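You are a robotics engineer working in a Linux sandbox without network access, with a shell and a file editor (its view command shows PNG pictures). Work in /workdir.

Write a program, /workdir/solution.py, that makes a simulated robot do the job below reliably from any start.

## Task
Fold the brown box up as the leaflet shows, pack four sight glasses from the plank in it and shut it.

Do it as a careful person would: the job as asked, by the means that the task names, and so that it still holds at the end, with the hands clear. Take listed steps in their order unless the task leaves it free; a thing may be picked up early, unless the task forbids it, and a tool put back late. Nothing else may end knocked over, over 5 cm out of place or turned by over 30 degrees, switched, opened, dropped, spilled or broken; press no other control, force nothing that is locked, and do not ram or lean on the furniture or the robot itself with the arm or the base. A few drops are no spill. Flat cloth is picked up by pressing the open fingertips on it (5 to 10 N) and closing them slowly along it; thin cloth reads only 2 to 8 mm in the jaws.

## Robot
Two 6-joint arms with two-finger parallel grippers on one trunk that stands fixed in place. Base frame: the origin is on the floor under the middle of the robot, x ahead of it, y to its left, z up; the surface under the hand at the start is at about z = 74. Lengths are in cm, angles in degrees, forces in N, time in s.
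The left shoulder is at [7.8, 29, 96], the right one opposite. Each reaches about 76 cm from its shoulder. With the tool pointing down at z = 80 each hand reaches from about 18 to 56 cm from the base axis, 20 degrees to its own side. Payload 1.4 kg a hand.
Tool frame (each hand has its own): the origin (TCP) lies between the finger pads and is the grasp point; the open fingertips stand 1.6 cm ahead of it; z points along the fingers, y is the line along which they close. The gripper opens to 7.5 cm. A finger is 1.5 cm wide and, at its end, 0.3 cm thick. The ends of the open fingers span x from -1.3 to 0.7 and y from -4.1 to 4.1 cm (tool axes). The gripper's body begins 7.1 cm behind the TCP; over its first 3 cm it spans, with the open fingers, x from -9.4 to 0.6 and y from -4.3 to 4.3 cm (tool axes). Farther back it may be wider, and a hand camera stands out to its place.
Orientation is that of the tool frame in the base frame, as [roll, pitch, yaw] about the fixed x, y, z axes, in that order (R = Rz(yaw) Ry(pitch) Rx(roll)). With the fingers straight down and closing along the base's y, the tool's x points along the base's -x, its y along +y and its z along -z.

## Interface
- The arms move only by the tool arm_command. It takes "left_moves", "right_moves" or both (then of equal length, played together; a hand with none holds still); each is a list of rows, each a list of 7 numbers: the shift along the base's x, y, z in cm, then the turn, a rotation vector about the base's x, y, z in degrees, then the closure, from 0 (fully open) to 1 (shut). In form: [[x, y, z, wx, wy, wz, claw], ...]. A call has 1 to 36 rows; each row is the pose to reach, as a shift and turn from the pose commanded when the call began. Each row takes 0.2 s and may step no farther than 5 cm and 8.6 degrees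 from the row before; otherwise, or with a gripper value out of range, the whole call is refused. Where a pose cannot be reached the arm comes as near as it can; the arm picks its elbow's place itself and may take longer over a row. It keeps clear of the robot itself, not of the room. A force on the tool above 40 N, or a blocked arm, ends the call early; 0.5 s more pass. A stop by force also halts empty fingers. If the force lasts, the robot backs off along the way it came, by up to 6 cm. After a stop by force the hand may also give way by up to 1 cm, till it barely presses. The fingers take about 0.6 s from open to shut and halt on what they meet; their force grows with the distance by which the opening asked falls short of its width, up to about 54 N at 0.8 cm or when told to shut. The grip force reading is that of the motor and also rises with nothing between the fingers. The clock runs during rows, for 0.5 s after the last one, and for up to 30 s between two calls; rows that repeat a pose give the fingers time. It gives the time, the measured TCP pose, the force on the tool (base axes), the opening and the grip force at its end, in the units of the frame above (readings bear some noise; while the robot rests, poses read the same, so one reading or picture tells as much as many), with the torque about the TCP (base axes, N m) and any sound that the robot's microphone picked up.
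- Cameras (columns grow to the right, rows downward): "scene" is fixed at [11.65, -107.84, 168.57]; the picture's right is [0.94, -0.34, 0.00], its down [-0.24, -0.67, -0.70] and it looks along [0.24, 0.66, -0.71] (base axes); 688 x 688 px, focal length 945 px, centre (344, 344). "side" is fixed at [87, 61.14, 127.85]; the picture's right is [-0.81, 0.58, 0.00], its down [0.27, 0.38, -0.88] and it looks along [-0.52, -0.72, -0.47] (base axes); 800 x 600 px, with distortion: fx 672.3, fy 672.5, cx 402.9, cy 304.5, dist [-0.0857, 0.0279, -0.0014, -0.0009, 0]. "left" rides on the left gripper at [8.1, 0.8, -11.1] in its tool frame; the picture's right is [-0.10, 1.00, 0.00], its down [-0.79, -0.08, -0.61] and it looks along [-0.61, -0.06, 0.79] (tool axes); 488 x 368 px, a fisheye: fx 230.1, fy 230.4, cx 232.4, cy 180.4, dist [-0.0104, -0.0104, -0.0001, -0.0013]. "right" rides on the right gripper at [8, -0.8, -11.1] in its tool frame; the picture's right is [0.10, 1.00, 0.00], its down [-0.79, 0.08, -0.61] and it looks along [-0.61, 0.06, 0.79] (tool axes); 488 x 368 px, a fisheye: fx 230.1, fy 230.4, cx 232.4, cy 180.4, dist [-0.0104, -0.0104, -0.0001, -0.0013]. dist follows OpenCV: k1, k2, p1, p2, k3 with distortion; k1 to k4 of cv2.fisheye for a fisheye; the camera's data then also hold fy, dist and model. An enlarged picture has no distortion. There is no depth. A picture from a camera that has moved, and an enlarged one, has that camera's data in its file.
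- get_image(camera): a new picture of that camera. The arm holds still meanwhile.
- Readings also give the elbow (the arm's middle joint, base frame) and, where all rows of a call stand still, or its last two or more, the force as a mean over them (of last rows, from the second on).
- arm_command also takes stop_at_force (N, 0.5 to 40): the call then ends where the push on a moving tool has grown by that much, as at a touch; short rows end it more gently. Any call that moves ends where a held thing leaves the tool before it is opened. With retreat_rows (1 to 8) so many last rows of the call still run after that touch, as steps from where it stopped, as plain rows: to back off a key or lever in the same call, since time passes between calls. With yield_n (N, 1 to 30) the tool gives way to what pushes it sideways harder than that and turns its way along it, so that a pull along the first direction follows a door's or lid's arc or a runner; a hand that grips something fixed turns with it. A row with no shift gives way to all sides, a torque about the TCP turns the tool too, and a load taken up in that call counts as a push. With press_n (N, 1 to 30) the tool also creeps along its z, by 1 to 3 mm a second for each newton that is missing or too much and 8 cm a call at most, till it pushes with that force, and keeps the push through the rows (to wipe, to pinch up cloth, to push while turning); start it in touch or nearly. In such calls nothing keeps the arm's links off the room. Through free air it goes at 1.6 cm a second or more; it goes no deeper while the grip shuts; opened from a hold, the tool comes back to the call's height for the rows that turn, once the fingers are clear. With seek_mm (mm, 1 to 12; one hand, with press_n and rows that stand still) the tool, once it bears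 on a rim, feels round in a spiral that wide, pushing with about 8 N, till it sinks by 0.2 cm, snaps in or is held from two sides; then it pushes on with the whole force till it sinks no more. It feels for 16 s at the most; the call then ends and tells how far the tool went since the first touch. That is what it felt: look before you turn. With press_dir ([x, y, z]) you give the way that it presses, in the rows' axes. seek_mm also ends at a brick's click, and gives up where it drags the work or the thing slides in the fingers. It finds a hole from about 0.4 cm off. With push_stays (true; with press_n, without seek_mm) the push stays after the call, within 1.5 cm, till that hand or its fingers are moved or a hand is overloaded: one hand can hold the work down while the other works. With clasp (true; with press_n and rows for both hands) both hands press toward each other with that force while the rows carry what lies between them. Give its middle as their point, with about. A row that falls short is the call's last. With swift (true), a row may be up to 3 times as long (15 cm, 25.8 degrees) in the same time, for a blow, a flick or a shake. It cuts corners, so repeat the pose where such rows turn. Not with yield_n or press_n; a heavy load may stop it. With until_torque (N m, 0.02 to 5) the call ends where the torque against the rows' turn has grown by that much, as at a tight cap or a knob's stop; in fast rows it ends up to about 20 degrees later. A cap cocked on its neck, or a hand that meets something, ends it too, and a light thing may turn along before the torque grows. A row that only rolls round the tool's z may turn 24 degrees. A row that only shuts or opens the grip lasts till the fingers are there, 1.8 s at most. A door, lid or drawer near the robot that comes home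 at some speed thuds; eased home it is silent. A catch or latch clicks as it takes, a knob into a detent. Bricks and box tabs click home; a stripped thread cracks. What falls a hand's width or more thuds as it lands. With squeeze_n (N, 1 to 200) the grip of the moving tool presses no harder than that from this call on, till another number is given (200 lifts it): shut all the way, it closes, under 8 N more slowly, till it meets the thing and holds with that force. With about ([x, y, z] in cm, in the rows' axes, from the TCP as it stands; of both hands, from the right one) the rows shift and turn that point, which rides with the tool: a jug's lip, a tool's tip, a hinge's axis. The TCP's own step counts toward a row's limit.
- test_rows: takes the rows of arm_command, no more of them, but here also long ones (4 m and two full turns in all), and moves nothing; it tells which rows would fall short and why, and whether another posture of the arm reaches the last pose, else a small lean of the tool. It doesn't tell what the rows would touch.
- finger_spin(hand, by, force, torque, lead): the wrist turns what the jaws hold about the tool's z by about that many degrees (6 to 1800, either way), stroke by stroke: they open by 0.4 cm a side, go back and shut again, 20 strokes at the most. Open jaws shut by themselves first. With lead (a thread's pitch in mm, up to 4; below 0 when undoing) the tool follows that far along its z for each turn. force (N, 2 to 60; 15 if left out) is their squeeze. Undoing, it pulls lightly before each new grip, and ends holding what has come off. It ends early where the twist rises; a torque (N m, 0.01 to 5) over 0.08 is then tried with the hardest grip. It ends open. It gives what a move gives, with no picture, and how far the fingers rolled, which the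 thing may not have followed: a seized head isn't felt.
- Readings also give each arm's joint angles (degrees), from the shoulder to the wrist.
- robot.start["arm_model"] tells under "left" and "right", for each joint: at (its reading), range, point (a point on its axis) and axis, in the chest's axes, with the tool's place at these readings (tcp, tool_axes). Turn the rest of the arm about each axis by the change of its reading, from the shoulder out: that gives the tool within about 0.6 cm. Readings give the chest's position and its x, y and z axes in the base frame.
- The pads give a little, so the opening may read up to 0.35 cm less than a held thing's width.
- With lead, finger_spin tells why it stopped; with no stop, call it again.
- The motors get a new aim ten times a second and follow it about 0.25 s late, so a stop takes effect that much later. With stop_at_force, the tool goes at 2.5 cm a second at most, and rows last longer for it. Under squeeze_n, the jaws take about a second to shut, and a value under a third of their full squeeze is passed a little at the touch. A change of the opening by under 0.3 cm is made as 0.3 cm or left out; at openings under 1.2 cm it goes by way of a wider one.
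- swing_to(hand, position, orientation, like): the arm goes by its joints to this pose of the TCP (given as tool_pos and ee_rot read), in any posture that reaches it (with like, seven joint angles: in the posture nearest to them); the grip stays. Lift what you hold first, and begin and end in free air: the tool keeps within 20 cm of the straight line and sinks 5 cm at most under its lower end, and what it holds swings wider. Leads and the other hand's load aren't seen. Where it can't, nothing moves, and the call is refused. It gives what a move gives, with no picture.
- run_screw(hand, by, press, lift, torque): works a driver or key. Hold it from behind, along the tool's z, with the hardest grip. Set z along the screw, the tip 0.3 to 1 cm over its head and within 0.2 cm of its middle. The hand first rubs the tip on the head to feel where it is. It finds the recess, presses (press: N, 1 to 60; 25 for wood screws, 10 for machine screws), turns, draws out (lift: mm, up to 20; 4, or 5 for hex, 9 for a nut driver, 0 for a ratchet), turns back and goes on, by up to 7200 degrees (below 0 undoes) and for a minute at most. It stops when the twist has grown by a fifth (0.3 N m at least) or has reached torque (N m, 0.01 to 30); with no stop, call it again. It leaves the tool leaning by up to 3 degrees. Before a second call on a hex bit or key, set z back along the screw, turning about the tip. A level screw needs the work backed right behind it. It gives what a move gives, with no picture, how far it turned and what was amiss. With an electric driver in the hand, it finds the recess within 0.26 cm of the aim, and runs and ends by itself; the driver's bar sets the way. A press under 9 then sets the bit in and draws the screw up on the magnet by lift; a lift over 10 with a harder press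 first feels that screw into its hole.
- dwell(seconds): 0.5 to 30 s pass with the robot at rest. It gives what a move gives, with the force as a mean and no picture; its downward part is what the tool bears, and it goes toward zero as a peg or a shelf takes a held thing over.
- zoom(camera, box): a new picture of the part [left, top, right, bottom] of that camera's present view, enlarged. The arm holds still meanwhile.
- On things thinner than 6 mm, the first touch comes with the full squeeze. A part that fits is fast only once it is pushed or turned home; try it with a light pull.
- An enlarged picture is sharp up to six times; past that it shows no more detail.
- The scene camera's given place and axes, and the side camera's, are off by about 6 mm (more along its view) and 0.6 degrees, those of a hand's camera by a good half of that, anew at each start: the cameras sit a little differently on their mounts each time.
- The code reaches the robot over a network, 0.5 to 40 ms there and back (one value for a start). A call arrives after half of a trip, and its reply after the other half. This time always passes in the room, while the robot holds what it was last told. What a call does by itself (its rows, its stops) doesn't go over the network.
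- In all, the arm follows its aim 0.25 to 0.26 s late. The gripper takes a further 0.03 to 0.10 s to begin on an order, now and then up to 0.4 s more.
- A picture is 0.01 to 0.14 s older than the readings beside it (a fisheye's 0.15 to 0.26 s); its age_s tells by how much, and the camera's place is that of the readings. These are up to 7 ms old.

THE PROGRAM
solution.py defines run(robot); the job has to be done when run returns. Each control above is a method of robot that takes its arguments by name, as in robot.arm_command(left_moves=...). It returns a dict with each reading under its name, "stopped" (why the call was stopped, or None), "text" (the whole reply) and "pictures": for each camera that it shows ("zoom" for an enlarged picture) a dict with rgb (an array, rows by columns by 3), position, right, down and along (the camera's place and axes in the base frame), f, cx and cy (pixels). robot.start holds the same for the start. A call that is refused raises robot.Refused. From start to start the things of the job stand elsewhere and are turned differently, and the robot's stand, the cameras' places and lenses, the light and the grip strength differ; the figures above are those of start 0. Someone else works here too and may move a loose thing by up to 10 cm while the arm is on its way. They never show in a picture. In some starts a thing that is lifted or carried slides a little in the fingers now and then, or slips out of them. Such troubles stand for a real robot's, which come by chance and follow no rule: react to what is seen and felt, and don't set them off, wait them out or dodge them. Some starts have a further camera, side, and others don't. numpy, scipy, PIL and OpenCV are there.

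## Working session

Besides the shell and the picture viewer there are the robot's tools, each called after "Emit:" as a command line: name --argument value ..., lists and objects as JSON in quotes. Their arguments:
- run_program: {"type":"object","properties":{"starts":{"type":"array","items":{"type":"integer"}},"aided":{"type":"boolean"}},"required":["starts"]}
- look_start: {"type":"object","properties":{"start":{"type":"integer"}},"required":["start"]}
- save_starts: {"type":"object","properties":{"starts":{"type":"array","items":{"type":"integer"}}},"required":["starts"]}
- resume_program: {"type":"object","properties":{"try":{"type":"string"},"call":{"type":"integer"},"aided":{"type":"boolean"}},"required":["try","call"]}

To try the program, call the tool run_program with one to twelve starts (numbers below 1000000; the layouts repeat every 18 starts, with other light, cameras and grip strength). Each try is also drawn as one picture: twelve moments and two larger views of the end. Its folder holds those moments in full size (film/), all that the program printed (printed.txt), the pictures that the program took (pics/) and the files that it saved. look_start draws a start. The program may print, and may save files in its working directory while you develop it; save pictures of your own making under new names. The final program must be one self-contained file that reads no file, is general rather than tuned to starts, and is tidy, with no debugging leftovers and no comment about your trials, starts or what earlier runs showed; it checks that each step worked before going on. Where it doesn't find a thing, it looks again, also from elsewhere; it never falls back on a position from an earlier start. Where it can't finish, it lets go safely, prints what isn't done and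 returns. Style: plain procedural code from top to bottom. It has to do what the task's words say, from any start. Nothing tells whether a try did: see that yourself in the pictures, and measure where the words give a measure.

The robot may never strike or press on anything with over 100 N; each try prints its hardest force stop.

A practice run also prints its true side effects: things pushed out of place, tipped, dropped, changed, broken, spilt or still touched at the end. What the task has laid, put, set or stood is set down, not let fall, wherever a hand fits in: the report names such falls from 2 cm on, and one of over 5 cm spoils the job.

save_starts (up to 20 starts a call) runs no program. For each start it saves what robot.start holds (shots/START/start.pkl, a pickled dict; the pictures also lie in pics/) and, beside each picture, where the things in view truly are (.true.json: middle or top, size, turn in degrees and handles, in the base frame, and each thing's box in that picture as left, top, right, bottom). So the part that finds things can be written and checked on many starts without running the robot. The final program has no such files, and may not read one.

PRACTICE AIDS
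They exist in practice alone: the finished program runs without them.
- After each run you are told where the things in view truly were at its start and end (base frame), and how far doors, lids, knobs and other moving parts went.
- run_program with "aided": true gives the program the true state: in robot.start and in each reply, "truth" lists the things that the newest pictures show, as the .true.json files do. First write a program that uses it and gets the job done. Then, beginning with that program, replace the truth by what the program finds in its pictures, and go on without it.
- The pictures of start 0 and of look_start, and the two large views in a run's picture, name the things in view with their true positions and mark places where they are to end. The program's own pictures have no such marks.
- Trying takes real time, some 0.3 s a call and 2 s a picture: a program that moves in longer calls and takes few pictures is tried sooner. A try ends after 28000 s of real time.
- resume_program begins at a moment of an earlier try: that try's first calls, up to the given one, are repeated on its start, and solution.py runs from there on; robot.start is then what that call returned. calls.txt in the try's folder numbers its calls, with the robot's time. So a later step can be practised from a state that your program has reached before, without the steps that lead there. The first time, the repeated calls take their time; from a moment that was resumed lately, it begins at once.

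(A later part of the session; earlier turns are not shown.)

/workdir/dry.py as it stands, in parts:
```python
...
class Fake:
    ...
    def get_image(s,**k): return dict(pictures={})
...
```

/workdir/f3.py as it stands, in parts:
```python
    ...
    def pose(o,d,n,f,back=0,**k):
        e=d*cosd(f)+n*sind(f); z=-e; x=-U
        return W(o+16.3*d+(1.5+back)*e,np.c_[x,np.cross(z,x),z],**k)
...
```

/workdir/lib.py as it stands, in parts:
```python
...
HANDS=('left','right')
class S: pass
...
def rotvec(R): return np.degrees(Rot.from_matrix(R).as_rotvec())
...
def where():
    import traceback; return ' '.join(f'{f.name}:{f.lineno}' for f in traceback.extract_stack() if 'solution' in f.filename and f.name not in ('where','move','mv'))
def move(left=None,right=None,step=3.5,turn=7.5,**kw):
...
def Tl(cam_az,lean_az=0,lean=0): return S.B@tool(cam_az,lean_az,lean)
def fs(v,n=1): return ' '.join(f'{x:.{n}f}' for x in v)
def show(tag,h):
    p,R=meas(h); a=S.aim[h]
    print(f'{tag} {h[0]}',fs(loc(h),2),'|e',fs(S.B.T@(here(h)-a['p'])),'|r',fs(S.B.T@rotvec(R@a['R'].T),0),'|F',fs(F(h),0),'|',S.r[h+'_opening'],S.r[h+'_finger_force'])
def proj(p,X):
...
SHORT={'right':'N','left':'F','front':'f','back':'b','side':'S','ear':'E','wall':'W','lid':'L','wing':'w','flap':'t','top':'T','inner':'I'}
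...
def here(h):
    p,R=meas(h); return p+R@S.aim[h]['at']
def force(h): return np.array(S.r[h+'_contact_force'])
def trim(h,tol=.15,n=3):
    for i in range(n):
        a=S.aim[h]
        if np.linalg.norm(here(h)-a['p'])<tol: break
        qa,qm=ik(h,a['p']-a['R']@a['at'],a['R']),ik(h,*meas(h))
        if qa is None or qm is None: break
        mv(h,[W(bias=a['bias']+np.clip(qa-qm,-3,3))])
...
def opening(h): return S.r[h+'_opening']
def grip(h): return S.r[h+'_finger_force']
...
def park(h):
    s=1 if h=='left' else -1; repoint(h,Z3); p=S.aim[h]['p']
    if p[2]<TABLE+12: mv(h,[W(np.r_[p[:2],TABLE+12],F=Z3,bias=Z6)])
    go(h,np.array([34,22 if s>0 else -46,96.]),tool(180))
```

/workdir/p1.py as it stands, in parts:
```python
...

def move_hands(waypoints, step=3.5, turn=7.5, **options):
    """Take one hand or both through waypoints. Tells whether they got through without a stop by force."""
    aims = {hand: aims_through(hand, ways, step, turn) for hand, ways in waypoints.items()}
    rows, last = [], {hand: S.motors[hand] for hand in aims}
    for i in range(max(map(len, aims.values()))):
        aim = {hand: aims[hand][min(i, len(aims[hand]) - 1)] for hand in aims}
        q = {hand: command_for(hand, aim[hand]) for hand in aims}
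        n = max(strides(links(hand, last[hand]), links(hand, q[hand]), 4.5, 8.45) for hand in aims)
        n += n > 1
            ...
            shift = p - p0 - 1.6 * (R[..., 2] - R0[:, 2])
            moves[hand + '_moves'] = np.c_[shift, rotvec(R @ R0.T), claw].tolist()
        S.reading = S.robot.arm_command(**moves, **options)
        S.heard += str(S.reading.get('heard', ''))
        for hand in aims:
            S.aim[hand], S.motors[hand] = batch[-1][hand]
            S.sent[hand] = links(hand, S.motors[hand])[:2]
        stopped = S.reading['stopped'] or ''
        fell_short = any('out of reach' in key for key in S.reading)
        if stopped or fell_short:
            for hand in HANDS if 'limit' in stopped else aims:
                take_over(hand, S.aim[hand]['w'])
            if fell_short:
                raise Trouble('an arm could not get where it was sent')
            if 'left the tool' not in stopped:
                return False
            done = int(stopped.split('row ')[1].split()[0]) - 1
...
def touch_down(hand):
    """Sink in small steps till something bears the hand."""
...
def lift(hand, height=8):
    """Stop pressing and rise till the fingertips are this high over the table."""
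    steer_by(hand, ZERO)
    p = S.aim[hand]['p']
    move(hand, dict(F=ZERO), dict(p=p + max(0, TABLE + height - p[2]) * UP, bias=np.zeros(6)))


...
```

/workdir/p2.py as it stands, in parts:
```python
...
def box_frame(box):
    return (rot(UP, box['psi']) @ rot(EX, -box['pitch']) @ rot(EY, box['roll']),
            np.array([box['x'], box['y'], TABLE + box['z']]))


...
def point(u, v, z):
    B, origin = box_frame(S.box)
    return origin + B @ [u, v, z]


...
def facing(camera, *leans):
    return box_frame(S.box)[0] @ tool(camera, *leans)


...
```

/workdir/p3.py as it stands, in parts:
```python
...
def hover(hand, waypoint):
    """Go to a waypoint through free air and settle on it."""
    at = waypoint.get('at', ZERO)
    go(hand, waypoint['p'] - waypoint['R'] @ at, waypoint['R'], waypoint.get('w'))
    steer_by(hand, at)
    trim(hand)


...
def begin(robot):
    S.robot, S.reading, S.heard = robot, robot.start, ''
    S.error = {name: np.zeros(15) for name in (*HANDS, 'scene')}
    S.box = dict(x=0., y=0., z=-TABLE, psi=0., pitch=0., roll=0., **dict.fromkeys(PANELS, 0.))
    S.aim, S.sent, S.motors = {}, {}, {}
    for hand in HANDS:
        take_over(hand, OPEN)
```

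```bash
cd /workdir && for f in f1 f2 f4 f5; do echo "#### $f"; cat $f.py; done; echo; echo "### 062"; tail -40 runs/062_*/solution.py
```

```text
#### f1
S.quiet=()
FLAPS={'far':('left side',(8.25,-2),0,4.23,270),'near':('right side',(-8.25,-2),180,4.23,270),
 'farw':('left lid wing',(7.78,-23),0,3.42,270),'nearw':('right lid wing',(-7.78,-23),180,3.42,270),
 'tuck':('lid flap',(0,-29.35),270,3.45,180),'inner':('inner wall',(0,13.2),90,4.5,180)}
def angle(name):
    if name=='inner wall': return sum(S.T.get(n,{}).get('now',0) for n in ('inner wall','wall top'))
    return S.T.get(name,{}).get('now',0)
def look(h,tag=''):
    r=S.robot.get_image(camera=h); upd(r); r2=S.robot.get_image(camera='side' if 'side' in S.pics else 'scene'); upd(r2)
    if r['pictures']:
        S.nobs=getattr(S,'nobs',0)+1
        pickle.dump(dict(h=h,pic=r['pictures'][h],r={k:v for k,v in S.r.items() if k not in ('text','pictures','truth')},T=dict(S.T),tag=tag),open(f'obs{S.nobs:03d}.pkl','wb'))
    box_truth()
def state(tag):
    print('==',tag,f"t{S.r['time']:.0f} box {fs(S.c[:2])} {S.psi:.0f}",*[f"{''.join(SHORT.get(x,x) for x in n.split())}{t['now']:.0f}" for n,t in S.T.items() if abs(t.get('now',0))>1.5 and t.get('when')==S.r['time'] and n not in S.quiet],*([f"tilt {S.T['brown box']['tilt']}"] if S.T['brown box']['tilt'] else []))
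def peek(tag):
    upd(S.robot.get_image(camera='side' if 'side' in S.pics else 'scene')); c,p,B=S.c,S.psi,S.B; box_truth(); state(tag); S.c,S.psi,S.B=c,p,B
def wall(s,goal=83,hold=12,tries=8,cam=270,ve=-11.3):
    h='right'; name='left side' if s>0 else 'right side'; out=90-90*s; L=4.23; level=-2; deep=150
    side=-np.sign(Tl(cam)[:,1]@V(s,0,0))
    def inner(w): return np.array([0,side*(w/2+.3),0])
    def more(): return S.aim[h]['F']+.7*(N-force(h)[2])*UP
    for attempt in range(tries+1):
        repoint(h,Z3); mv(h,[W(P(s*8.25,-4,7.5),Tl(cam,out,5),7.5,Z3,bias=Z6)]); look(h,name); state(name)
        th=angle(name); o=V(s,0,0)
        if th>=goal or attempt==tries: return th>=goal
        if th<6:
            t0=level-4; N=24
            land(h,P(s*13.0,ve,0),Tl(cam,out,t0),7.5,at=-inner(6.9)); push(h,7*UP,2)
            mv(h,[W(F=S.aim[h]['F']+4*o),W(S.aim[h]['p']-1.4*o)],step=.3); push(h,N*UP)
            for i in range(24):
                t0+=.6; mv(h,[W(R=Tl(cam,out,t0),F=more())],squeeze_n=200)
                if load_offset(h)@o<1.5: break
            level=t0; txt=f'level {t0:.1f} lo {load_offset(h)@o:.1f}'; repoint(h,Z3); w=7.5
            while w>5.6 and grip(h)<11:
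                w-=.35; mv(h,[W(w=w,F=more())]); txt+=f' g{grip(h):.0f}'
            w0=opening(h); repoint(h,inner(w0)); S.aim[h]['w']=0.; txt+=f' w0 {w0}'
            for t in (11,22,33):
                mv(h,[W(R=Tl(cam,out,level+t),F=more()+(4*o if t<30 else 0),at=inner(opening(h)-.2))],turn=6,squeeze_n=14); txt+=f' {opening(h)}/{force(h)[2]:.0f}'
                if S.r['stopped'] or opening(h)<4: break
            print(txt)
        else:
            d=min(4.5,7.5-L*cosd(th)-1.0); t0=level+1.5; N=21
            land(h,P(s*(8.25-d-.3),-2,.3),Tl(cam,out,t0),7.5,at=inner(7.5)); push(h,N*UP); txt=f'd {d:.1f} lo {load_offset(h)@o:.1f}'; w=7.5
            while w>d+.6 and grip(h)<7:
                w-=.35; mv(h,[W(w=w,F=more(),at=inner(w))])
            S.aim[h]['w']=0.; txt+=f' w0 {opening(h)}'; T=38
            for t in (12,25,T):
                mv(h,[W(R=Tl(cam,out,level+t),F=more()+(5*o if t==12 else 0),at=inner(opening(h)-.4))],turn=5,squeeze_n=12); txt+=f' {opening(h)}/{force(h)[2]:.0f}'
                if S.r['stopped']: break
            if th>20 and not S.r['stopped']:
                w=opening(h); S.aim[h]['w']=w; wt=(d-.4)*sind(deep)/sind(deep-T)
                for x in np.linspace(w,wt,max(2,int((w-wt)/.45)+1))[1:]:
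                    mv(h,[W(w=x,F=more(),at=inner(x),n=2)],squeeze_n=35); txt+=f' {opening(h)}/{force(h)[2]:.0f}'
                txt+=f' wt {wt:.1f}'; S.r=S.robot.dwell(seconds=hold); deep+=5
            print(txt,end=' '); peek('held')
        w=opening(h); S.aim[h]['w']=w; a=S.aim[h]
        mv(h,[W(w=7.5,at=inner(7.5),R=Tl(cam,out,level+20),F=6*UP,n=4),W(a['p']+6.5*UP,Tl(cam,out,10),F=Z3)],squeeze_n=200)
def place(to):
    h='right'
    for i in range(3):
        if np.linalg.norm(S.c[:2]-to)<1.8: return
        land(h,P(0,-4,.3),Tl(270),7.5); push(h,9*UP); p=S.aim[h]['p']; f=S.aim[h]['F']; d=np.r_[to-S.c[:2],0]
        mv(h,[W(F=f-5*unit(d)),W(p+d)],step=.7); mv(h,[W(F=Z3),W(S.aim[h]['p']+8*UP)]); look(h,'drag')
        if 'Fake' in str(S.robot): S.c=np.r_[to,74]; S.T['brown box']['centre']=[*to,74]
#### f2
def rise(h,dz=8,**k):
    repoint(h,Z3); mv(h,[W(F=Z3),W(S.aim[h]['p']+dz*UP,bias=Z6,**k)])
def wall_angle(s): return angle('left side' if s>0 else 'right side')
def hold(h,s,v,R,z=1.4):
    u=s*(8.25+3*cosd(wall_angle(s)))
    mv(h,[W(P(u,v,8),R,4.5,Z3,Z3,bias=Z6)]); trim(h); mv(h,[W(P(u,v,z))]); trim(h)
    mv(h,[W(P(s*8.25,v,z),w=0,n=4),W(n=2)],squeeze_n=200); show('hold',h)
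def let_go(h):
    mv(h,[W(here(h),w=4.5,F=Z3,n=3),W(here(h)+8*UP,bias=Z6)])
def tilted(R,az,deg): return rot(S.B@rot(UP,az)@[0,-1,0],deg)@R
def ear(h,s,e,R,top=150):
    th=wall_angle(s); r=4.1; w=3.6; R=tilted(R,90+90*s,8); at=np.array([0,np.sign(R[:,1]@V(s,0,0))*w/2,0])
    def way(f,z=1.3,off=0):
        rho=1.2*abs(sind(f))+.7*max(0,-cosd(f))+off; k=np.interp(f,[0,15,155],[0,1.5,4])
        n=np.array([s*cosd(f),e*sind(f),0]); q=np.array([s*(8.4+z*cosd(82)),e*8.33,z])+r*np.array([-s*sind(f),e*cosd(f),0])+rho*n
        return W(P(*q),R,w,k*V(*n),at)
    mv(h,[way(0,7,1.5)]); trim(h); mv(h,[way(0,1.3,1.8)]+[way(f) for f in range(0,top+1,15)],step=1.)
    show('ear',h); peek('bent')
    mv(h,[way(top-40),way(top-55,7.5)],step=2)
def ears():
    hold('left',-1,6,tilted(Tl(90,270,32),0,6)); look('right'); state('held')
    for s,e in ((1,1),(1,-1),(-1,-1)): ear('right',s,e,Tl(270,90,8 if e>0 else 33))
    let_go('left'); mv('left',[W(P(-9,12,9),Tl(90,270,25),3.6)]); look('right'); state('ears')
    hold('right',1,-4,tilted(Tl(270,90,25),180,4)); look('left'); state('held')
    ear('left',-1,1,Tl(90,270,33)); look('left'); state('ears')
def front():
    h='left'; side=20; u=1.
    def way(v,z,lean,w,Fv=0,Fz=0): return W(P(u,v,z),tilted(Tl(180,0,side),270,lean),w,V(0,Fv,Fz),np.array([0,-w/2,0]))
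    def arc(a,r=7,k=2): return way(8.65+r*cosd(a),.15+r*sind(a),45,0,k*sind(a),-k*cosd(a))
    a=dict(S.aim['right']); piv=P(0,-8.68,0)
    def pitch(b): Q=rot(V(1,0,0),b); return W(piv+Q@(a['p']-piv),Q@a['R'])
    mv(h,[way(16,12,45,0),way(21,9,45,0)]); mv('right',[pitch(15)],turn=3); mv(h,[way(20.3,2.6,45,0)]); trim(h); peek('pitched')
    mv(h,[way(15.2,2.4,45,0)],step=1); peek('under')
    move(left=[{**arc(x),'n':3} for x in (30,42,54)],right=[{**pitch(x),'n':3} for x in (10,5,0)]); peek('54'); show('',h)
    mv(h,[arc(x,k=3) for x in (66,78,90)],step=.8); peek('90'); show('',h)
    for v,z,lean,w,fv,fz in ((7.2,7.2,38,4.5,3,-2),(5.8,6.2,30,4.5,3,-4),(5.2,4.8,25,4.3,0,5),(5.4,3.2,14,3.8,-3,4),(6.0,1.6,4,3.0,-3,2),(6.8,1.2,0,2.1,0,0)):
        mv(h,[way(v,z,lean,w,fv,abs(fz))],step=.6,turn=4); peek(f'{v} {z}'); show('',h)
    mv(h,[W(P(u,8.35,1.2),w=0,at=Z3,F=Z3,n=5),W(n=3)]); peek('shut'); show('',h); print(S.r['text'][-300:])
    let_go(h); look(h); state('front')
#### f4
def swung(h,a,piv,Q,**k): return W(piv+Q@(a['p']-piv),Q@a['R'],**k)
def fly(*stops):
    """left hand takes the tray through (front edge, psi, pitch) stops"""
    a=S.aim['left']; p=S.B.T@(a['p']-S.c); R=S.B.T@a['R']; ways=[]
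    x0=np.r_[P(0,8.8,0),S.psi,getattr(S,'pitch',0)]
    for x1 in stops:
        for t in np.linspace(0,1,4)[1:]:
            x=x0+t*(np.array(x1)-x0); S.B=rot(UP,x[3])@rot(EX,-x[4]); S.c=x[:3]-S.B@[0,8.8,0]; ways.append(W(P(*p),S.B@R))
        x0=np.array(x1,float)
    S.psi,S.pitch=x0[3:]; mv('left',ways,step=2.5,turn=6); trim('left')
def lid_truth(h='right'):
    c=(S.c,S.psi,S.B); look(h,'lid'); S.c,S.psi,S.B=c
    d=V(0,-1,-.07); U=V(1,0,0); guess=(P(0,-13.05,-.1),unit(d),np.cross(unit(d),U),U)
    if 'Fake' in str(S.robot): return guess
    for cam in ('scene','left'): upd(S.robot.get_image(camera=cam))
    upd(S.robot.get_image(camera='side'))
    from scipy.optimize import least_squares
    seen={n:t for n,t in S.T.items() if n in ('lid','lid flap','left lid wing','right lid wing','back wall','brown box') and t['when']>=S.r['time']-.01}
    def fr(x): M=Rot.from_rotvec(x[3:]).as_matrix()@np.c_[guess[3],guess[1],guess[2]]; return guess[0]+x[:3],M[:,1],M[:,2],M[:,0]
    def res(x):
        o,d,n,U=fr(x); r=[x[:3]*.05,x[3:]*.5]
        for k,t in seen.items():
            if k=='lid': r+=[o-t['pivot'],15*np.cross(U,t['axis']),o+8.15*d-t['centre']]
            if k=='lid flap': r+=[o+16.3*d-t['pivot'],15*np.cross(U,t['axis'])]
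            if 'wing' in k: r+=[np.cross(o+(7.78 if 'left' in k else -7.78)*U-t['pivot'],d),15*np.cross(d,t['axis'])]
            if k=='brown box': r+=[.5*(o-13.05*d+n-t['centre'])]
        return np.concatenate(r)
    x=least_squares(res,np.zeros(6)).x; o,d,n,U=fr(x); print('lid',list(seen),S.B.T@(o+16.3*d-guess[0]-16.3*guess[1]),S.B.T@np.degrees(x[3:]))
    return o,d,n,U
def flappose(s,f,fr,r=2.2,back=0,shift=Z3,**k):
    o,d,n,U=fr; e=s*cosd(f)*U+sind(f)*n
    return W(o+s*7.78*U+(12.3+back)*d+r*e+shift,np.c_[-e,np.cross(d,e),-d],**k)
def wing2(s,fr,top=120):
    h='right'; a=flappose(s,0,fr,back=9); go(h,a['p'],a['R'],6.); trim(h); mv(h,[flappose(s,0,fr)],step=1.5); trim(h)
    mv(h,[W(w=0,n=4),W(n=2)],squeeze_n=25); show('wing',h)
    mv(h,[flappose(s,f,fr) for f in np.linspace(0,top,9)[1:]],turn=6); peek('rolled'); show('',h)
    mv(h,[flappose(s,f,fr) for f in (100,80,62)]); mv(h,[W(w=2.5,n=3),flappose(s,62,fr,back=8)]); peek('let')
def tuckpose(f,fr,back=0,lam=35,**k):
    o,d,n,U=fr; e=d*cosd(f)+n*sind(f); z=-e*cosd(lam)+U*sind(lam); x=-(U*cosd(lam)+e*sind(lam))
    return W(o+16.3*d+1.5*e-back*z,np.c_[x,np.cross(z,x),z],**k)
def tuck2(fr,top=112):
    h='right'; a=tuckpose(0,fr,6); go(h,a['p'],a['R'],6.); trim(h); mv(h,[tuckpose(0,fr)],step=1.5); trim(h)
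    mv(h,[W(w=0,n=4),W(n=2)],squeeze_n=25); show('tuck',h)
    mv(h,[tuckpose(f,fr) for f in np.linspace(0,top,9)[1:]],turn=6); peek('rolled'); show('',h)
    mv(h,[tuckpose(f,fr) for f in (95,78,60)]); mv(h,[W(w=2.5,n=3),tuckpose(60,fr,6)]); peek('let')
def setair(*x): S.B=rot(UP,x[3])@rot(EX,-x[4]); S.c=np.array(x[:3])-S.B@[0,8.8,0]; S.psi,S.pitch=x[3:]
S.quiet=('right front ear','left front ear','inner wall','front wall','wall top','left side','right side','left back ear','right back ear')
def view_lid(s):
    fr=(P(0,-13.05,0),V(0,-1,0),V(0,0,1),V(1,0,0)); a=flappose(s,-30,fr,0,12,4*fr[2]); go('right',a['p'],a['R'],7.5); return lid_truth()
def flatten(s,N=21):
    h='right'; cam=270; out=90-90*s; d=4.0; v=-22; side=-np.sign(Tl(cam)[:,1]@V(s,0,0)); o=V(s,0,0)
    def inner(w): return np.array([0,side*w/2,0])
    def more(): return S.aim[h]['F']+.7*(N-force(h)[2])*UP
    go(h,P(s*7.5,v,9),Tl(cam,out,10),7.5); land(h,P(s*(7.78-d),v,.3),Tl(cam,out,10),7.5,at=inner(7.5),high=5); push(h,N*UP); txt=''
    for w,t in ((6.3,12),(5.7,22),(5.1,31),(4.4,38),(3.6,40),(2.8,38),(2.2,32),(2.0,18),(2.0,6)):
        mv(h,[W(R=Tl(cam,out,t),w=w,F=more(),at=inner(w),n=2)],squeeze_n=30); upd(S.robot.get_image(camera='side')); txt+=f' {angle("left lid wing" if s>0 else "right lid wing"):.0f}:{opening(h)}/{grip(h):.0f}/{force(h)[2]:.0f}'
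        if S.r['stopped']: break
    print(txt); show('',h)
    mv(h,[W(R=Tl(cam,out,30),w=3.,at=inner(3.),F=8*UP,n=2),W(w=7.5,at=inner(7.5),n=4),W(S.aim[h]['p']+7*UP,F=Z3)],squeeze_n=200); repoint(h,Z3); look(h,'wing'); state('flattened')
#### f5
def flatten(name,u,v,out,cam,N=22,d=4.5,hold=15):
    h='right'; o=V(cosd(out),sind(out),0); side=-np.sign(Tl(cam)[:,1]@o)
    def inner(w): return np.array([0,side*w/2,0])
    def more(): return S.aim[h]['F']+.7*(N-force(h)[2])*UP
    go(h,P(u,v,9),Tl(cam,out,10),7.5); land(h,P(u,v,.3)-d*o,Tl(cam,out,10),7.5,at=inner(7.5),high=5); push(h,N*UP); txt=''
    for i,part in enumerate((((6.4,19),(5.3,30)),((4.1,36),(3.2,36)),((2.6,31),(2.1,19),(2.0,5)))):
        f=more()+(3*o if i==0 else 0)
        mv(h,[W(R=Tl(cam,out,t),w=w,F=f,at=inner(w),n=2) for w,t in part],squeeze_n=30); upd(S.robot.get_image(camera='side')); txt+=f' {angle(name):.0f}:{opening(h)}/{grip(h):.0f}/{force(h)[2]:.0f}'
        if S.r['stopped']: break
    S.r=S.robot.dwell(seconds=hold); peek('held'); print(txt); show('',h)
    mv(h,[W(R=Tl(cam,out,30),w=3.,at=inner(3.),F=8*UP,n=2),W(w=7.5,at=inner(7.5),n=4),W(S.aim[h]['p']+7*UP,F=Z3)],squeeze_n=200); repoint(h,Z3); look(h,'wing'); state('flattened')
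def staple(s):
    h='right'; R=Tl(270,90,36); side=-np.sign(R[:,1]@V(s,0,0)); r=3.9
    def way(a,w,z=1.5): return W(P(s*(8.25-r*sind(a)),-8.33-r*cosd(a)-1.3,z),R,w,Z3,np.array([0,side*w/2,0]))
    go(h,P(s*8,-12,8),R,7.5); mv(h,[way(55,7.5,7)]); trim(h)
    mv(h,[way(55,7.5),way(90,7.),way(115,6.),way(140,4.5)],step=1.); hinges('swept')
    mv(h,[W(P(s*8.1,-5.9,1.5),w=0,at=Z3,n=5),W(n=2)],squeeze_n=15); hinges('stapled'); show('',h)
    mv(h,[{**way(140,4.5),'n':4},way(115,6.),way(90,7.),way(70,7.5),way(70,7.5,8)],step=1.5,squeeze_n=200); repoint(h,Z3); hinges('free')
def hinges(tag):
    for cam in ('side','scene'): upd(S.robot.get_image(camera=cam))
    c=(S.c,S.psi,S.B); box_truth(); state(tag); S.c,S.psi,S.B=c
def lidpoint(beta,tl,s,off=.25):
    a=beta+tl; return P(0,-8.68-4.37*cosd(beta)-s*cosd(a)-off*sind(a),.15+4.37*sind(beta)+s*sind(a)-off*cosd(a))
def pitch_back(top=80):
    h='right'; R=Tl(180,0,25)
    go(h,P(0,8.35,9),R,4.); trim(h); mv(h,[W(P(0,8.35,1.6))]); trim(h); mv(h,[W(w=0,n=4),W(n=3)],squeeze_n=200); show('hold',h)
    a=dict(S.aim[h]); piv=P(0,-8.68,.15)
    mv(h,[swung(h,a,piv,rot(V(1,0,0),b),F=2*UP) for b in np.linspace(0,top,7)[1:]],turn=6); show('pitched',h); hinges('pitched')
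    mv(h,[swung(h,a,piv,rot(V(1,0,0),b),F=Z3) for b in np.linspace(top,0,7)[1:]],turn=7); let_go(h); look(h,'pitched'); state('back')
def radial(h,p): return np.degrees(np.arctan2(p[1]-(30 if h=='left' else -30),p[0]-6))
def pack(g,spot):
    h='left'; g=np.r_[g[:2],75.35]; p=P(*spot,.85); a,b=radial(h,g),radial(h,p)
    lean=next(l for l in range(10,60,3) if min(margin(h,x+z*UP,tool(c+180,c,l)) for x,c in ((g,a),(p,b)) for z in (0,9))>2); R=tool(a+180,a,lean); print(lean,end=' ')
    go(h,g+8*UP,R,7.5); mv(h,[W(g+3*UP)]); trim(h); mv(h,[W(g)],step=1.5); trim(h,n=1); mv(h,[W(w=0,n=4),W(n=2)],squeeze_n=25); o=opening(h)
    mv(h,[W(g+9*UP)]); R=tool(b+180,b,lean)
    go(h,p+9*UP,R); mv(h,[W(p+3*UP)]); trim(h); mv(h,[W(p)],step=1); print('glass',o,opening(h),end=' '); show('',h)
    mv(h,[W(w=6.1,n=3),W(p+9*UP)])
def raise_lid():
    h='right'; R=Tl(150,60,55); u=2
    go('left',P(-2,12,8),Tl(180,270,50),0); mv('left',[W(P(-2,11,3.8))]); trim('left'); mv('left',[W(P(-2,9.1,3.8))],step=1); trim('left')
    go(h,P(u,-35,10),R,0); mv(h,[W(P(u,-33,2.2))]); trim(h); mv(h,[W(P(u,-27.5,2.2))],step=1.5); hinges('under')
    mv(h,[W(P(u,-27,6)),W(P(u,-23,10))],step=1.5); hinges('35')
    mv(h,[W(P(u,-15,9))],step=1.5); hinges('55')
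    mv(h,[W(P(u,-11,7.5),Tl(165,75,45)),W(P(u,-8.9,7.5))],step=1); trim(h,n=1); hinges('up'); show('',h)
def shut():
    h='right'; du=V(2,0,0)
    for l,s in ((20,4),(40,5.5),(55,7.5),(68,9.5),(76,10)):
        mv(h,[W(du+lidpoint(90,l,s),Tl(165,75,45-l/4))],step=.7); trim(h,n=1); hinges(f'L{l}')
        if np.linalg.norm(force(h))>14: raise RuntimeError('jam')
    show('',h)
def tuck_in():
    h='right'; du=V(2,0,0)
    mv('left',[W(P(-2,12,4)),W(P(-2,11.8,6.2))]); trim('left'); mv('left',[W(P(-2,9,6.2))],step=.5); hinges('half'); mv('left',[W(P(-2,7.2,6.2))],step=.5); trim('left',n=1); hinges('guided'); show('','left')
    mv(h,[W(du+lidpoint(90,85,10.3))],step=.4); trim(h,n=1); hinges(f'L83'); show('',h)
    mv('left',[W(P(-2,11,6)),W(P(-2,13,7))],step=1); hinges('left off')
    mv(h,[W(du+lidpoint(90,90,11.6))],step=.4); push(h,12*UP,2); hinges('pressed'); show('',h)
    S.r=S.robot.dwell(seconds=20); rise(h,12); hinges('free')
    for i in range(4): S.r=S.robot.dwell(seconds=20); hinges('later')

### 062
    mv(h,[W(P(0,-28.5,3.5))],step=1.5)
    move(right=[{**arc(g),'n':3} for g in (20,30,40)],left=[{**pitch(b),'n':3} for b in (9,4,0)]); peek('40')
    mv(h,[arc(g) for g in (55,70,85,95)]+[W(P(0,-8.68+15*sind(x),4.5+15*cosd(x))) for x in (8,16)],step=2); peek('up'); show('',h)
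    mv(h,[W(P(0,-12,24)),W(P(0,-22,28))])
def wingpose(s,f,lean,back=0,fr=None):
    o,d,n=fr; e=s*cosd(f)*V(1,0,0)+sind(f)*n
    z=-(d*cosd(lean)+e*sind(lean)); x=-(e*cosd(lean)-d*sind(lean))
    return W(o+V(s*7.78,0,0)+12*d+2.2*e-back*z,np.c_[x,np.cross(z,x),z])
def wing(s,top=120):
    h='right'; fr=lidframe(); lean=3
    mv(h,[{**wingpose(s,0,lean,7,fr),'w':4.},wingpose(s,0,lean,6,fr)]); trim(h); mv(h,[wingpose(s,0,lean,0,fr)],step=1.5); trim(h)
    mv(h,[W(w=0,n=4),W(n=2)],squeeze_n=25); show('wing',h)
    mv(h,[wingpose(s,f,lean,0,fr) for f in range(15,top+1,15)],turn=6); peek('rolled'); show('',h)
    mv(h,[wingpose(s,f,lean,0,fr) for f in (95,80,65)]); mv(h,[W(w=3.,n=3),wingpose(s,65,lean,7,fr)]); peek('let')
def tuck():
    h='right'; o,d,n=lidframe(); U=V(1,0,0); fr=(P(0,-13.05,.15),V(0,-1,0),UP)
    def pose(o,d,n,f,back=0,**k):
        e=d*cosd(f)+n*sind(f); z=-e; x=-U
        return W(o+16.3*d+(1.5+back)*e,np.c_[x,np.cross(z,x),z],**k)
    a=pose(o,d,n,0,6); go(h,a['p'],a['R'],4.); trim(h); mv(h,[pose(o,d,n,0)],step=1.5); trim(h); mv(h,[W(w=0,n=4),W(n=2)],squeeze_n=25); show('tuck',h)
    g=np.degrees(np.arctan2(d[2],-d@V(0,1,0))); ways=[]
    for t in np.linspace(0,1,8)[1:]:
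        x=g*(1-t); dd=V(0,-cosd(x),sind(x)); ways.append(pose(P(0,-8.68,.35)+4.37*dd,dd,np.cross(dd,U),90*t))
    mv(h,ways,step=2); peek('down'); show('',h)
    side=-np.sign(S.aim[h]['R'][:,1]@V(0,1,0)); w=5.
    def way(f,r=2.3): return W(P(0,-29.35+r*sind(f-90)-.15*cosd(f-90),.15+r*cosd(f-90)+.15*sind(f-90)),w=w,at=np.array([0,side*w/2,0]),F=V(0,-4*cosd(f-90),4*sind(f-90)))
    mv(h,[{**way(90),'n':4}]+[way(f) for f in (110,130,150,170)],step=.5,squeeze_n=200); peek('swept'); show('',h)
    mv(h,[W(F=10*UP,n=3)]); peek('pressed'); show('',h)
    mv(h,[way(140),way(100),W(P(0,-33,8),F=Z3),W(P(0,-38,18))],step=1.5); peek('let')
def fine(tag):
    upd(S.robot.get_image(camera='side')); a=[angle(n) for n in ('front wall','wall top','inner wall','left side','right side')]; print(tag,a,round(sum(a[:3]),1),S.T['inner wall']['centre'],S.T['brown box']['tilt'])
def run(robot):
    init(robot); upd(robot.get_image(camera='side')); box_truth(); h='left'
    let_go('right'); mv('right',[W(P(8,-10,12),Tl(270,90,20),0)])
    mv(h,[W(P(-4.3,8.3,8),Tl(180,0,21),4.)]); trim(h); mv(h,[W(P(-4.3,8.3,1.6))]); trim(h); mv(h,[W(w=0,n=4),W(n=6)],squeeze_n=6); show('hold',h); fine('pinch')
    h='right'; R=tilted(Tl(270,90,2),180,10)
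    mv(h,[W(P(6.5,7.9,7),R,0)]); trim(h); mv(h,[W(P(6.5,7.9,5.4))]); touch(h); fine('touch')
    for f in (10,20): push(h,f*UP,2); fine(f); show('',h)
    for q in (15,40): mv('left',[W(w=1.6,n=3)]); fine('open'); mv('left',[W(w=0,n=6)],squeeze_n=q); fine(f'sq {q} {grip("left")}')
    rise(h,3); fine('off'); let_go('left'); fine('free')
```

```bash
cd /workdir && ls runs | tail -32 | tr '\n' ' '; for r in 055 056 057 058 059 060 061 063 064 065 066 067 068 074 076; do echo "### $r"; f=$(ls runs/${r}_*/solution.py); awk '/^def run/{p=1} p' $f | cut -c1-260; done
```

```text
052_start15 053_start15 054_start15 055_start15 056_start15 057_start15 058_start15 059_start15 060_start15 061_start15 062_start15 063_start15 064_start15 065_start15 066_start15 067_start15 068_start15 069_start15 070_start15 071_start15 072_start15 073_start15 074_start15 075_start15 076_start15 077_start14 077_start15 077_start3 077_start8 078_start3 078_start8 900_x ### 055
def run(robot):
    init(robot); upd(robot.get_image(camera='side')); box_truth(); S.pics['side']=0
    let_go('right'); mv('right',[W(P(4,-14,14),Tl(225,90,25),0)]); h='left'
    hold_front()
    for f in (10,20): mv(h,[W(F=f*UP,n=3)]); peek(f); show('',h)
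    mv(h,[W(P(0,8.35,1.6),F=Z3)]); let_go(h)
    mv(h,[W(P(0,8.35,7),Tl(110,270,20),0)]); trim(h); mv(h,[W(P(0,8.1,5.2))]); touch(h)
    for f in (10,20): mv(h,[W(F=f*UP,n=3)]); peek(f); show('',h)
    rise(h,3); look(h); state('pressed'); hold_front(); look('right'); carry(h,(38,-11),0); look('right'); state('placed')
    raise_lid(); carry(h,(41,-11),-35)
    for s in (1,-1): mv('right',[wingpose(s,0,8,8,lidframe(47,12))]); look('right'); state('raised'); wing(s)
### 056
def run(robot):
    init(robot); upd(robot.get_image(camera='side')); box_truth(); S.pics['side']=0; S.aim['left']['w']=0.; h='left'
    raise_lid(); carry(h,(40,-11),-35); tip_tray(20)
    for s in (1,-1):
        look('right'); state('raised'); a=wingpose(s,0,3,8,lidframe()); go('right',a['p'],a['R'],4.); look('right'); print(lidframe()[1]); wing(s)
    mv('right',[W(S.aim['right']['p']+4*UP)]); tip_tray(-20); go('right',P(0,-24,28),Tl(200,90,15)); carry(h,(39,-11),-10); look('right'); state('wings'); tuck(); look('right'); state('tuck')
### 057
def run(robot):
    init(robot); upd(robot.get_image(camera='side')); box_truth(); S.pics['side']=0; S.aim['left']['w']=0.; h='left'
    S.quiet=('inner wall','wall top','front wall','left front ear','right front ear','left side','right side')
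    for s in (1,-1):
        look('right'); state('raised'); a=wingpose(s,0,3,8,lidframe()); go('right',a['p'],a['R'],4.); look('right'); print(lidframe()[1]); wing(s)
    mv('right',[W(S.aim['right']['p']+4*UP)]); tip_tray(-20); go('right',P(0,-24,28),Tl(200,90,15)); carry(h,(39,-11),-10); look('right'); state('wings'); tuck(); look('right'); state('tuck')
### 058
def run(robot):
    init(robot); upd(robot.get_image(camera='side')); box_truth(); S.pics['side']=0; S.aim['left']['w']=0.; h='left'
    S.quiet=('inner wall','wall top','front wall','left front ear','right front ear','left side','right side')
    for s in (1,-1):
        look('right'); state('raised'); a=wingpose(s,0,3,8,lidframe()); go('right',a['p'],a['R'],4.); look('right'); print(lidframe()[1]); wing(s)
    mv('right',[W(S.aim['right']['p']+4*UP)]); tip_tray(-20); go('right',P(0,-24,28),Tl(200,90,15)); carry(h,(39,-11),-10); look('right'); state('wings'); tuck(); look('right'); state('tuck')
### 059
def run(robot):
    init(robot); upd(robot.get_image(camera='side')); box_truth(); h='left'
    for n in ('front wall','wall top','inner wall'): print(S.T[n])
    let_go('right'); mv('right',[W(P(0,-4,9),Tl(270,90,30),7.5)]); mv('left',[W(P(0,16,14))])
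    zoomat('side',P(0,8,1.5),7); zoomat('side',P(4.5,8,.5),3)
    mv('right',[W(P(0,2,4),Tl(270,90,30),7.5)]); look('right'); robot.zoom(camera='right',box=[130,130,340,290])
### 060
def run(robot):
    init(robot); upd(robot.get_image(camera='side')); box_truth(); h='left'
    S.quiet=('left back ear','right back ear','left front ear','right front ear')
    let_go('right'); mv('right',[W(P(4,-14,14),Tl(225,90,25),0)])
    R=tilted(Tl(90,90,6),0,25)
    for v in (7.7,):
        mv(h,[W(P(0,v,7),R,0)]); trim(h); mv(h,[W(P(0,v,5.4))]); touch(h); peek('touch'); show('',h)
        for f in (10,18,26): push(h,f*UP,2); peek(f); show('',h)
        rise(h,3); peek('off')
### 061
def run(robot):
    init(robot); upd(robot.get_image(camera='side')); box_truth(); h='left'
    let_go('right'); mv('right',[W(P(6,-8,12),Tl(270,90,10),0)])
    mv(h,[W(P(-4.5,8.3,8),Tl(180,0,35),4.)]); trim(h); mv(h,[W(P(-4.5,8.3,1.6))]); trim(h); mv(h,[W(w=0,n=4),W(n=6)],squeeze_n=6); show('hold',h); fine('pinch')
    h='right'; R=tilted(Tl(270,270,3),180,10)
    mv(h,[W(P(5.5,7.9,7),R,0)]); trim(h); mv(h,[W(P(5.5,7.9,5.4))]); touch(h); fine('touch')
    for f in (10,20): push(h,f*UP,2); fine(f); show('',h)
    for q in (15,40): mv('left',[W(w=1.6,n=3)]); fine('open'); mv('left',[W(w=0,n=6)],squeeze_n=q); fine(f'sq {q} {grip("left")}')
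    rise(h,3); fine('off'); let_go('left'); fine('free')
### 063
def run(robot):
    init(robot); upd(robot.get_image(camera='side')); box_truth(); S.aim['left']['w']=0.
    mv('right',[W(here('right')+V(0,-6,3)),W(P(2,-14,14),Tl(270,90,10),4.)]); let_go('left'); mv('left',[W(P(-2,16,16),Tl(180,270,10))]); look('right'); state('start')
    pitch_back(); go('right',P(0,-22,30),Tl(250,90,10)); look('right'); state('lid')
    h='left'; R=Tl(180,0,32)
    mv(h,[W(P(-1,8.3,9),R,4.,Z3,Z3,bias=Z6)]); trim(h); mv(h,[W(P(-1,8.3,1.6))]); trim(h); mv(h,[W(w=0,n=4),W(n=2)],squeeze_n=200); show('hold',h)
    tip_tray(20); carry(h,(41,-12),-53); trim(h); fr=frame(20,40); look('right'); state('tipped'); setbox(np.array([41,-12]),-53); f2=lidframe(); print(fr,f2)
    wing2(1,f2)
### 064
def run(robot):
    init(robot); upd(robot.get_image(camera='side')); box_truth(); S.aim['left']['w']=0.
    mv('right',[W(P(9,0,9)),W(P(9,-14,12),w=4.)]); let_go('left'); park('left'); look('right'); state('start')
    pitch_back(); mv('right',[W(P(2,-4,20),Tl(270,90,10))]); go('right',P(4,-22,23),Tl(250,60,30)); look('right'); state('lid')
    h='left'; R=Tl(180,0,32)
    go(h,P(-1,8.3,9),R,4.); trim(h); mv(h,[W(P(-1,8.3,1.6))]); trim(h); mv(h,[W(w=0,n=4),W(n=2)],squeeze_n=200); show('hold',h)
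    carry(h,(41,-12),-53); tip_tray(20); trim(h); fr=frame(20,40); look('right'); state('tipped'); setbox(np.array([41,-12]),-53); f2=lidframe(); print(fr,f2)
    wing2(1,fr if 'Fake' in str(robot) else f2)
### 065
def run(robot):
    init(robot); upd(robot.get_image(camera='side')); box_truth(); S.aim['left']['w']=0.
    S.quiet=('right front ear','left front ear','inner wall','front wall','left side','right side','left back ear','right back ear')
    mv('right',[W(P(9,0,9)),W(P(9,-14,12),w=4.)]); go('right',np.array([20,-58,97.]),tool(150)); let_go('left')
    h='left'; R=Tl(180,0,25)
    go(h,P(0,8.3,9),R,4.); trim(h); mv(h,[W(P(0,8.3,1.6))]); trim(h); mv(h,[W(w=0,n=4),W(n=2)],squeeze_n=200); show('hold',h)
    x=P(0,8.8,0); fly([*x[:2],82,S.psi,30],[44,8,82,-43,37])
    fr=(P(0,-13.05,0),V(0,-1,0),V(0,0,1),V(1,0,0)); a=flappose(1,-30,fr,0,12,4*fr[2]); go('right',a['p'],a['R'],7.5)
    fr=lid_truth(); wing2(1,fr)
### 066
def run(robot):
    init(robot); S.aim['left']['w']=0.; setair(44,8,82,-43,37)
    fr=lid_truth(); wing2(1,fr)
### 067
def run(robot):
    init(robot); S.aim['left']['w']=0.; setair(44,8,82,-43,37)
    wing2(-1,view_lid(-1))
    fr=(P(0,-13.05,0),V(0,-1,0),V(0,0,1),V(1,0,0)); mv('right',[flappose(-1,62,fr,back=11.5)]); q=ik('right',*meas('right')); q[0]=-50; go('right',*fk('right',q)[:2]); print(q,S.aim['right']['p']); fly([42,4,82.5,5,40])
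    fr=(P(0,-13.05,0),V(0,-1,0),V(0,0,1),V(1,0,0)); a=tuckpose(25,fr,9); go('right',a['p'],a['R'],7.5); tuck2(lid_truth())
    go('right',*fk('right',[-70,-20,110,60,0,0])[:2]); fly([39,-5,82,-5,15],[39,-5,74.3,-5,2],[39,-5,74,-5,0]); let_go('left'); park('left')
    if 'Fake' in str(robot): S.T['brown box'].update(centre=[38.2,-13.8,74],yaw=175)
    look('right'); state('down'); flatten(1); flatten(-1)
### 068
def run(robot):
    init(robot); look('right'); flatten(-1); flatten(1)
### 074
def run(robot):
    init(robot); look('right'); S.quiet=S.quiet[:7]
    flatten('left lid wing',7.78,-22,0,270)
    pitch_back(); go('right',P(6,-2,22),Tl(270,90,15)); go('right',np.array([33,-50,94.]),tool(180))
    for x,spot in ((32.5,(3.3,-3.4)),(40.5,(-3.3,-3.4)),(48.5,(3.3,3.1)),(56.5,(-3.3,3.1))): pack(np.array([x,8.7]),spot)
    look('left'); state('packed')
    raise_lid(); shut(); tuck_in()
### 076
def run(robot):
    init(robot); look('right'); S.quiet=S.quiet[:7]
    flatten('right lid wing',-7.78,-22,180,270,hold=2); flatten('left lid wing',7.78,-22,0,270,hold=1)
    pitch_back(); go('right',P(6,-2,22),Tl(270,90,15)); go('right',np.array([33,-50,94.]),tool(180))
    for x,spot in ((32.5,(3.3,-3.4)),(40.5,(-3.3,-3.4)),(48.5,(3.3,3.1)),(56.5,(-3.3,3.1))): pack(np.array([x,8.7]),spot)
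    look('left'); state('packed')
    raise_lid(); shut(); tuck_in()
```

```bash
cd /workdir && cat mk.sh dry.py vt.py | head -80; ls runs/078_start3 runs/078_start3/pics | head -30
```

```text
#!/bin/bash
cd /workdir; cat lib.py "$@" > solution.py
import sys,pickle,json,glob,runpy,numpy as np,io,contextlib
from scipy.spatial.transform import Rotation as Rot
class Fake:
    class Refused(Exception): pass
    def __init__(s,n):
        if len(n)==3:
            s.start=pickle.load(open(glob.glob(f'/workdir/runs/{n}_*/resume.pkl')[0],'rb')); s.truth=s.start['truth']
        else:
            s.start=pickle.load(open(f'/workdir/shots/{n}/start.pkl','rb'))
            s.truth=[t for f in glob.glob(f'/workdir/shots/{n}/pics/*.true.json') for t in json.load(open(f))['things']]
        s.start['truth']=s.truth; s.r={k:v for k,v in s.start.items() if k not in('pictures','truth','arm_model')}
        s.cmd={h:(np.array(s.r[h+'_tool_pos']),Rot.from_euler('xyz',s.r[h+'_ee_rot'],degrees=True)) for h in('left','right')}
    def arm_command(s,left_moves=None,right_moves=None,**kw):
        for h,m in(('left',left_moves),('right',right_moves)):
            if m:
                p,R=s.cmd[h]; p=p+m[-1][:3]; R=Rot.from_rotvec(m[-1][3:6],degrees=True)*R; s.cmd[h]=(p,R)
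                M=R.as_matrix(); q=p.copy(); q[2]=max(q[2],74-1.6*M[2,2]+abs(M[2,1])*3.75*(1-m[-1][6])); s.r[h+'_contact_force']=[0,0,min(25,30*(q[2]-p[2]))]; s.r[h+'_opening']=7.5*(1-m[-1][6])
                s.r[h+'_tool_pos']=list(q); s.r[h+'_ee_rot']=list(R.as_euler('xyz',degrees=True))
        return dict(s.r,pictures={},text='')
    def zoom(s,**k): return dict(pictures={})
    def get_image(s,**k): return dict(pictures={})
    def dwell(s,**k): return dict(s.r,pictures={},text='')
for n in sys.argv[1:]:
    o=io.StringIO()
    with contextlib.redirect_stdout(o): runpy.run_path('/workdir/solution.py')['run'](Fake(n))
    L=o.getvalue().splitlines()
    print(n); [print('  ',l) for l in [l for l in L if 'UNREACH' in l][:12]]
exec(open('/workdir/lib.py').read()); exec(open('/workdir/v.py').read())
import glob,sys
NAMES={'left side':'far','right side':'near','left front ear':'far front ear','right front ear':'near front ear','left back ear':'far back ear','right back ear':'near back ear','front wall':'front','wall top':'top','inner wall':'inner','back wall':'back','lid':'lid','lid flap':'tuck','left lid wing':'far wing','right lid wing':'near wing'}
def true_state(T):
    t=T['brown box']; x=dict(x=t['centre'][0],y=t['centre'][1],psi=t['yaw']%360-180)
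    for k,n in NAMES.items():
        if k in T: x[n]=T[k]['now']
    return x
def load_obs(f):
    o=pickle.load(open(f,'rb')); h=o['h']; R=from_rpy(o['r'][h+'_ee_rot']); tip=np.array(o['r'][h+'_tool_pos'])+1.6*R[:,2]
    return o,make_view(o['pic'],tip,'c'),R
def draw(view,x,txt='',s=1.):
    im=cv2.resize(view['cam']['rgb'][:,:,::-1],None,fx=s,fy=s,interpolation=cv2.INTER_CUBIC); i,px,n=outline(view,x)
    if len(i):
        ok,d=edges(view,px,n,2)
        for p,k in zip(px,ok): cv2.circle(im,tuple(np.round((p*s-.5)*8).astype(int)),6,(255,255,0) if k else (0,0,255),-1,shift=3)
    cv2.putText(im,txt,(5,im.shape[0]-8),0,.45,(0,255,255),1); return im
def sheet(T,c=4):
    T=T+[T[0]*0]*(-len(T)%c); cv2.imwrite('/workdir/view/a.png',np.vstack([np.hstack(T[i:i+c]) for i in range(0,len(T),c)]))
runs/078_start3:
cal.pkl
calls.txt
film
film.png
log2.pkl
pics
printed.txt
resume.pkl
solution.py

runs/078_start3/pics:
000_left.json
000_left.png
000_right.json
000_right.png
000_scene.json
000_scene.png
000_side.json
000_side.png
003_right.json
003_right.png
006_right.json
006_right.png
010_right.json
010_right.png
015_right.json
015_right.png
017_right.json
017_right.png
```

```bash
cd /workdir && head -5 runs/078_start3/calls.txt | cut -c1-200; tail -3 runs/078_start3/calls.txt | cut -c1-200; mv mk.sh dry.py lib.py f1.py f2.py f3.py f4.py f5.py v.py vt.py old/ 2>/dev/null
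cat > dbg.py <<'EOF'


# ================================================================================================ development hooks
import pickle, base64, zlib, time as _time, traceback, re as _re
np.set_printoptions(precision=2,suppress=True,linewidth=170)
NAMES={'left side':'far','right side':'near','left front ear':'far front ear','right front ear':'near front ear','left back ear':'far back ear','right back ear':'near back ear','front wall':'front','wall top':'top','inner wall':'inner','back wall':'back','lid':'lid','lid flap':'tuck','left lid wing':'far wing','right lid wing':'near wing'}
ABBR={'far':'F','near':'N','far front ear':'Ffe','near front ear':'Nfe','far back ear':'Fbe','near back ear':'Nbe','front':'fr','top':'top','inner':'in','back':'bk','lid':'lid','tuck':'tk','far wing':'Fw','near wing':'Nw'}
D=SimpleNamespace(calls=0,T={},fresh={},looks=0,side=True,quiet=set(),last={})
def fs(v,n=1): return ' '.join(f'{x:.{n}f}' for x in v)
def where(): return ' '.join(f'{f.name}:{f.lineno}' for f in traceback.extract_stack() if 'solution' in f.filename and f.name not in ('where','move','move_hands','g','run','<lambda>'))
class Spy:
    def __init__(s,robot): s.robot=robot; s.start=robot.start; s.Refused=robot.Refused
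    def __getattr__(s,name):
        f=getattr(s.robot,name)
        def g(**k):
            D.calls+=1; r=f(**k)
            if name=='get_image':
                for t in r.get('truth') or []: D.T[t['name'].replace('brown box ','')]={**t,'when':S.reading['time']}
            if name=='arm_command':
                if r['stopped']: print('   STOP',D.calls,r['stopped'][:60],where())
                if r.get('heard'): print('   heard',r['heard'],where())
                for key in r:
                    if 'out of reach' in key: print('   SHORT',key,str(r[key])[:150],where())
            open('trace.txt','a').write(f"{D.calls} {name} {where()} "+(' | '.join(f"{h[0]} {fs(r[h+'_tool_pos'])} F {fs(r[h+'_contact_force'],0)} w {r[h+'_opening']} g {r[h+'_finger_force']}" for h in HANDS) if 'left_tool_pos' in r else '')+'\n')
            return r
        return g
def true_state(fresh=True):
    T={k:t for k,t in D.T.items() if not fresh or t['when']>=S.reading['time']-.01}; x={}
    if 'brown box' in T: t=T['brown box']; x.update(x=t['centre'][0],y=t['centre'][1],psi=t['yaw']%360-180,tilt=t['tilt'])
    for k,n in NAMES.items():
        if k in T: x[n]=T[k]['now']
    return x
def peek(tag,picture=True):
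    if picture and D.T:
        try: S.robot.get_image(camera='side' if D.side else 'scene')
        except S.robot.Refused: D.side=False; S.robot.get_image(camera='scene')
    x=true_state(); o=[]
    if 'x' in x: o.append(f"box {x['x']} {x['y']} {x['psi']:.0f}"+(f" tilt {x['tilt']}" if x['tilt'] else f" (e {S.box['x']-x['x']:.2f} {S.box['y']-x['y']:.2f} {S.box['psi']-x['psi']:.1f})"))
    for n,a in ABBR.items():
        if n in x and (abs(x[n]-D.last.get(n,0))>2.5 or (not picture and abs(x[n]-S.box[n])>6)):
            o.append(f'{a} {x[n]:.0f}'+(f'({S.box[n]:.0f})' if not picture else '')); D.last[n]=x[n]
    if not D.T: o.append(f"est {fs([S.box[k] for k in ('x','y','psi')])}")
    print('==',tag,f"#{D.calls} t{S.reading['time']:.0f}",*o)
def show(tag,h):
    B,o=box_frame(S.box); a=S.aim[h]
    print(f'  {tag} {h[0]}',fs(B.T@(here(h)-o),2),'|e',fs(B.T@(here(h)-a['p'])),'|r',fs(B.T@rotvec(pose(h)[1]@a['R'].T),0),'|F',fs(B.T@force(h),0),'|',opening(h),grip(h))
_look=look
def look(*names):
    views=_look(*names); D.looks+=1
    pickle.dump(dict(views=[(v['name'],v['picture']) for v in views],reading={k:v for k,v in S.reading.items() if k not in ('text','pictures','truth')},box=dict(S.box),error=S.error,true=true_state(),stale=true_state(False),T=D.T,where=where()),open(f'look{D.calls:04d}.pkl','wb'))
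    return views
_see=see
def see(*a,**k):
    views=_see(*a,**k); peek('see '+where().split()[-2],False); return views
def checkpoint(tag):
    pickle.dump(({k:v for k,v in vars(S).items() if k not in ('robot','reading')},vars(D)),open(f'cp{D.calls:04d}_{tag}.pkl','wb'))
def run(robot):
    begin(Spy(robot))
    if RESUME:
        s,d=pickle.loads(zlib.decompress(base64.b64decode(RESUME))); vars(S).update(s); vars(D).update(d)
    for step in DEV:
        t=_time.process_time()
        try: exec(step,globals())
        except Trouble as e:
            print('TROUBLE',e,[f'{f.name}:{f.lineno}' for f in traceback.extract_tb(e.__traceback__)][2:]); peek('end'); return
        print('--',step[:40],f"done #{D.calls} t{S.reading['time']:.0f} cpu {_time.process_time()-t:.0f}"); checkpoint(_re.sub(r'\W','',step)[:24])
EOF
cat > mk.py <<'EOF'
#!/usr/bin/env python3
"""mk.py [-r checkpoint] [-x extra.py] step step ...   |   mk.py final"""
import sys,glob,base64,zlib,os
os.chdir('/workdir'); a=sys.argv[1:]
src=''.join(open(f).read() for f in sorted(glob.glob('p[1-9].py')))
if a!=['final']:
    res=None; extra=''
    while a and a[0] in ('-r','-x'):
        if a[0]=='-r':
            run,call=a[1].split('@'); f=glob.glob(f'runs/{run}_*/cp{int(call):04d}_*')[0]; print(f); res=base64.b64encode(zlib.compress(open(f,'rb').read())).decode()
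        else: extra+=open(a[1]).read()
        a=a[2:]
    src+=open('dbg.py').read()+extra+f'DEV={a!r}\nRESUME={res!r}\n'
compile(src,'solution.py','exec'); open('solution.py','w').write(src)
EOF
chmod +x mk.py
cat > x1.py <<'EOF'
_solve_errors=solve_errors
def solve_errors(sightings):
    r=_solve_errors(sightings)
    print('sightings',[v['name'][0] for v,_,_ in sightings],'misfits',r[2].round(1))
    for n,e in r[1].items(): print(n,e.round(1))
    return r
def touch_test():
    peek('cal'); print('edge',S.edge)
    park('left')
    for u,v,R in ((0,0,facing(270)),(0,-20,facing(180,(0,15)))):
        hover('right',dict(p=point(u,v,6),R=R,w=0.)); move('right',dict(p=point(u,v,1.3))); trim('right'); touch_down('right'); show('touch','right'); lift('right')
EOF
./mk.py -x x1.py "calibrate()" "touch_test()"; tail -2 solution.py
```

```text
1 1.8 s arm_command
2 4.8 s arm_command
3 4.8 s get_image
4 6.3 s dwell
5 6.3 s get_image
224 240.2 s get_image
225 241.7 s dwell
226 241.8 s get_image
DEV=['calibrate()', 'touch_test()']
RESUME=None
```

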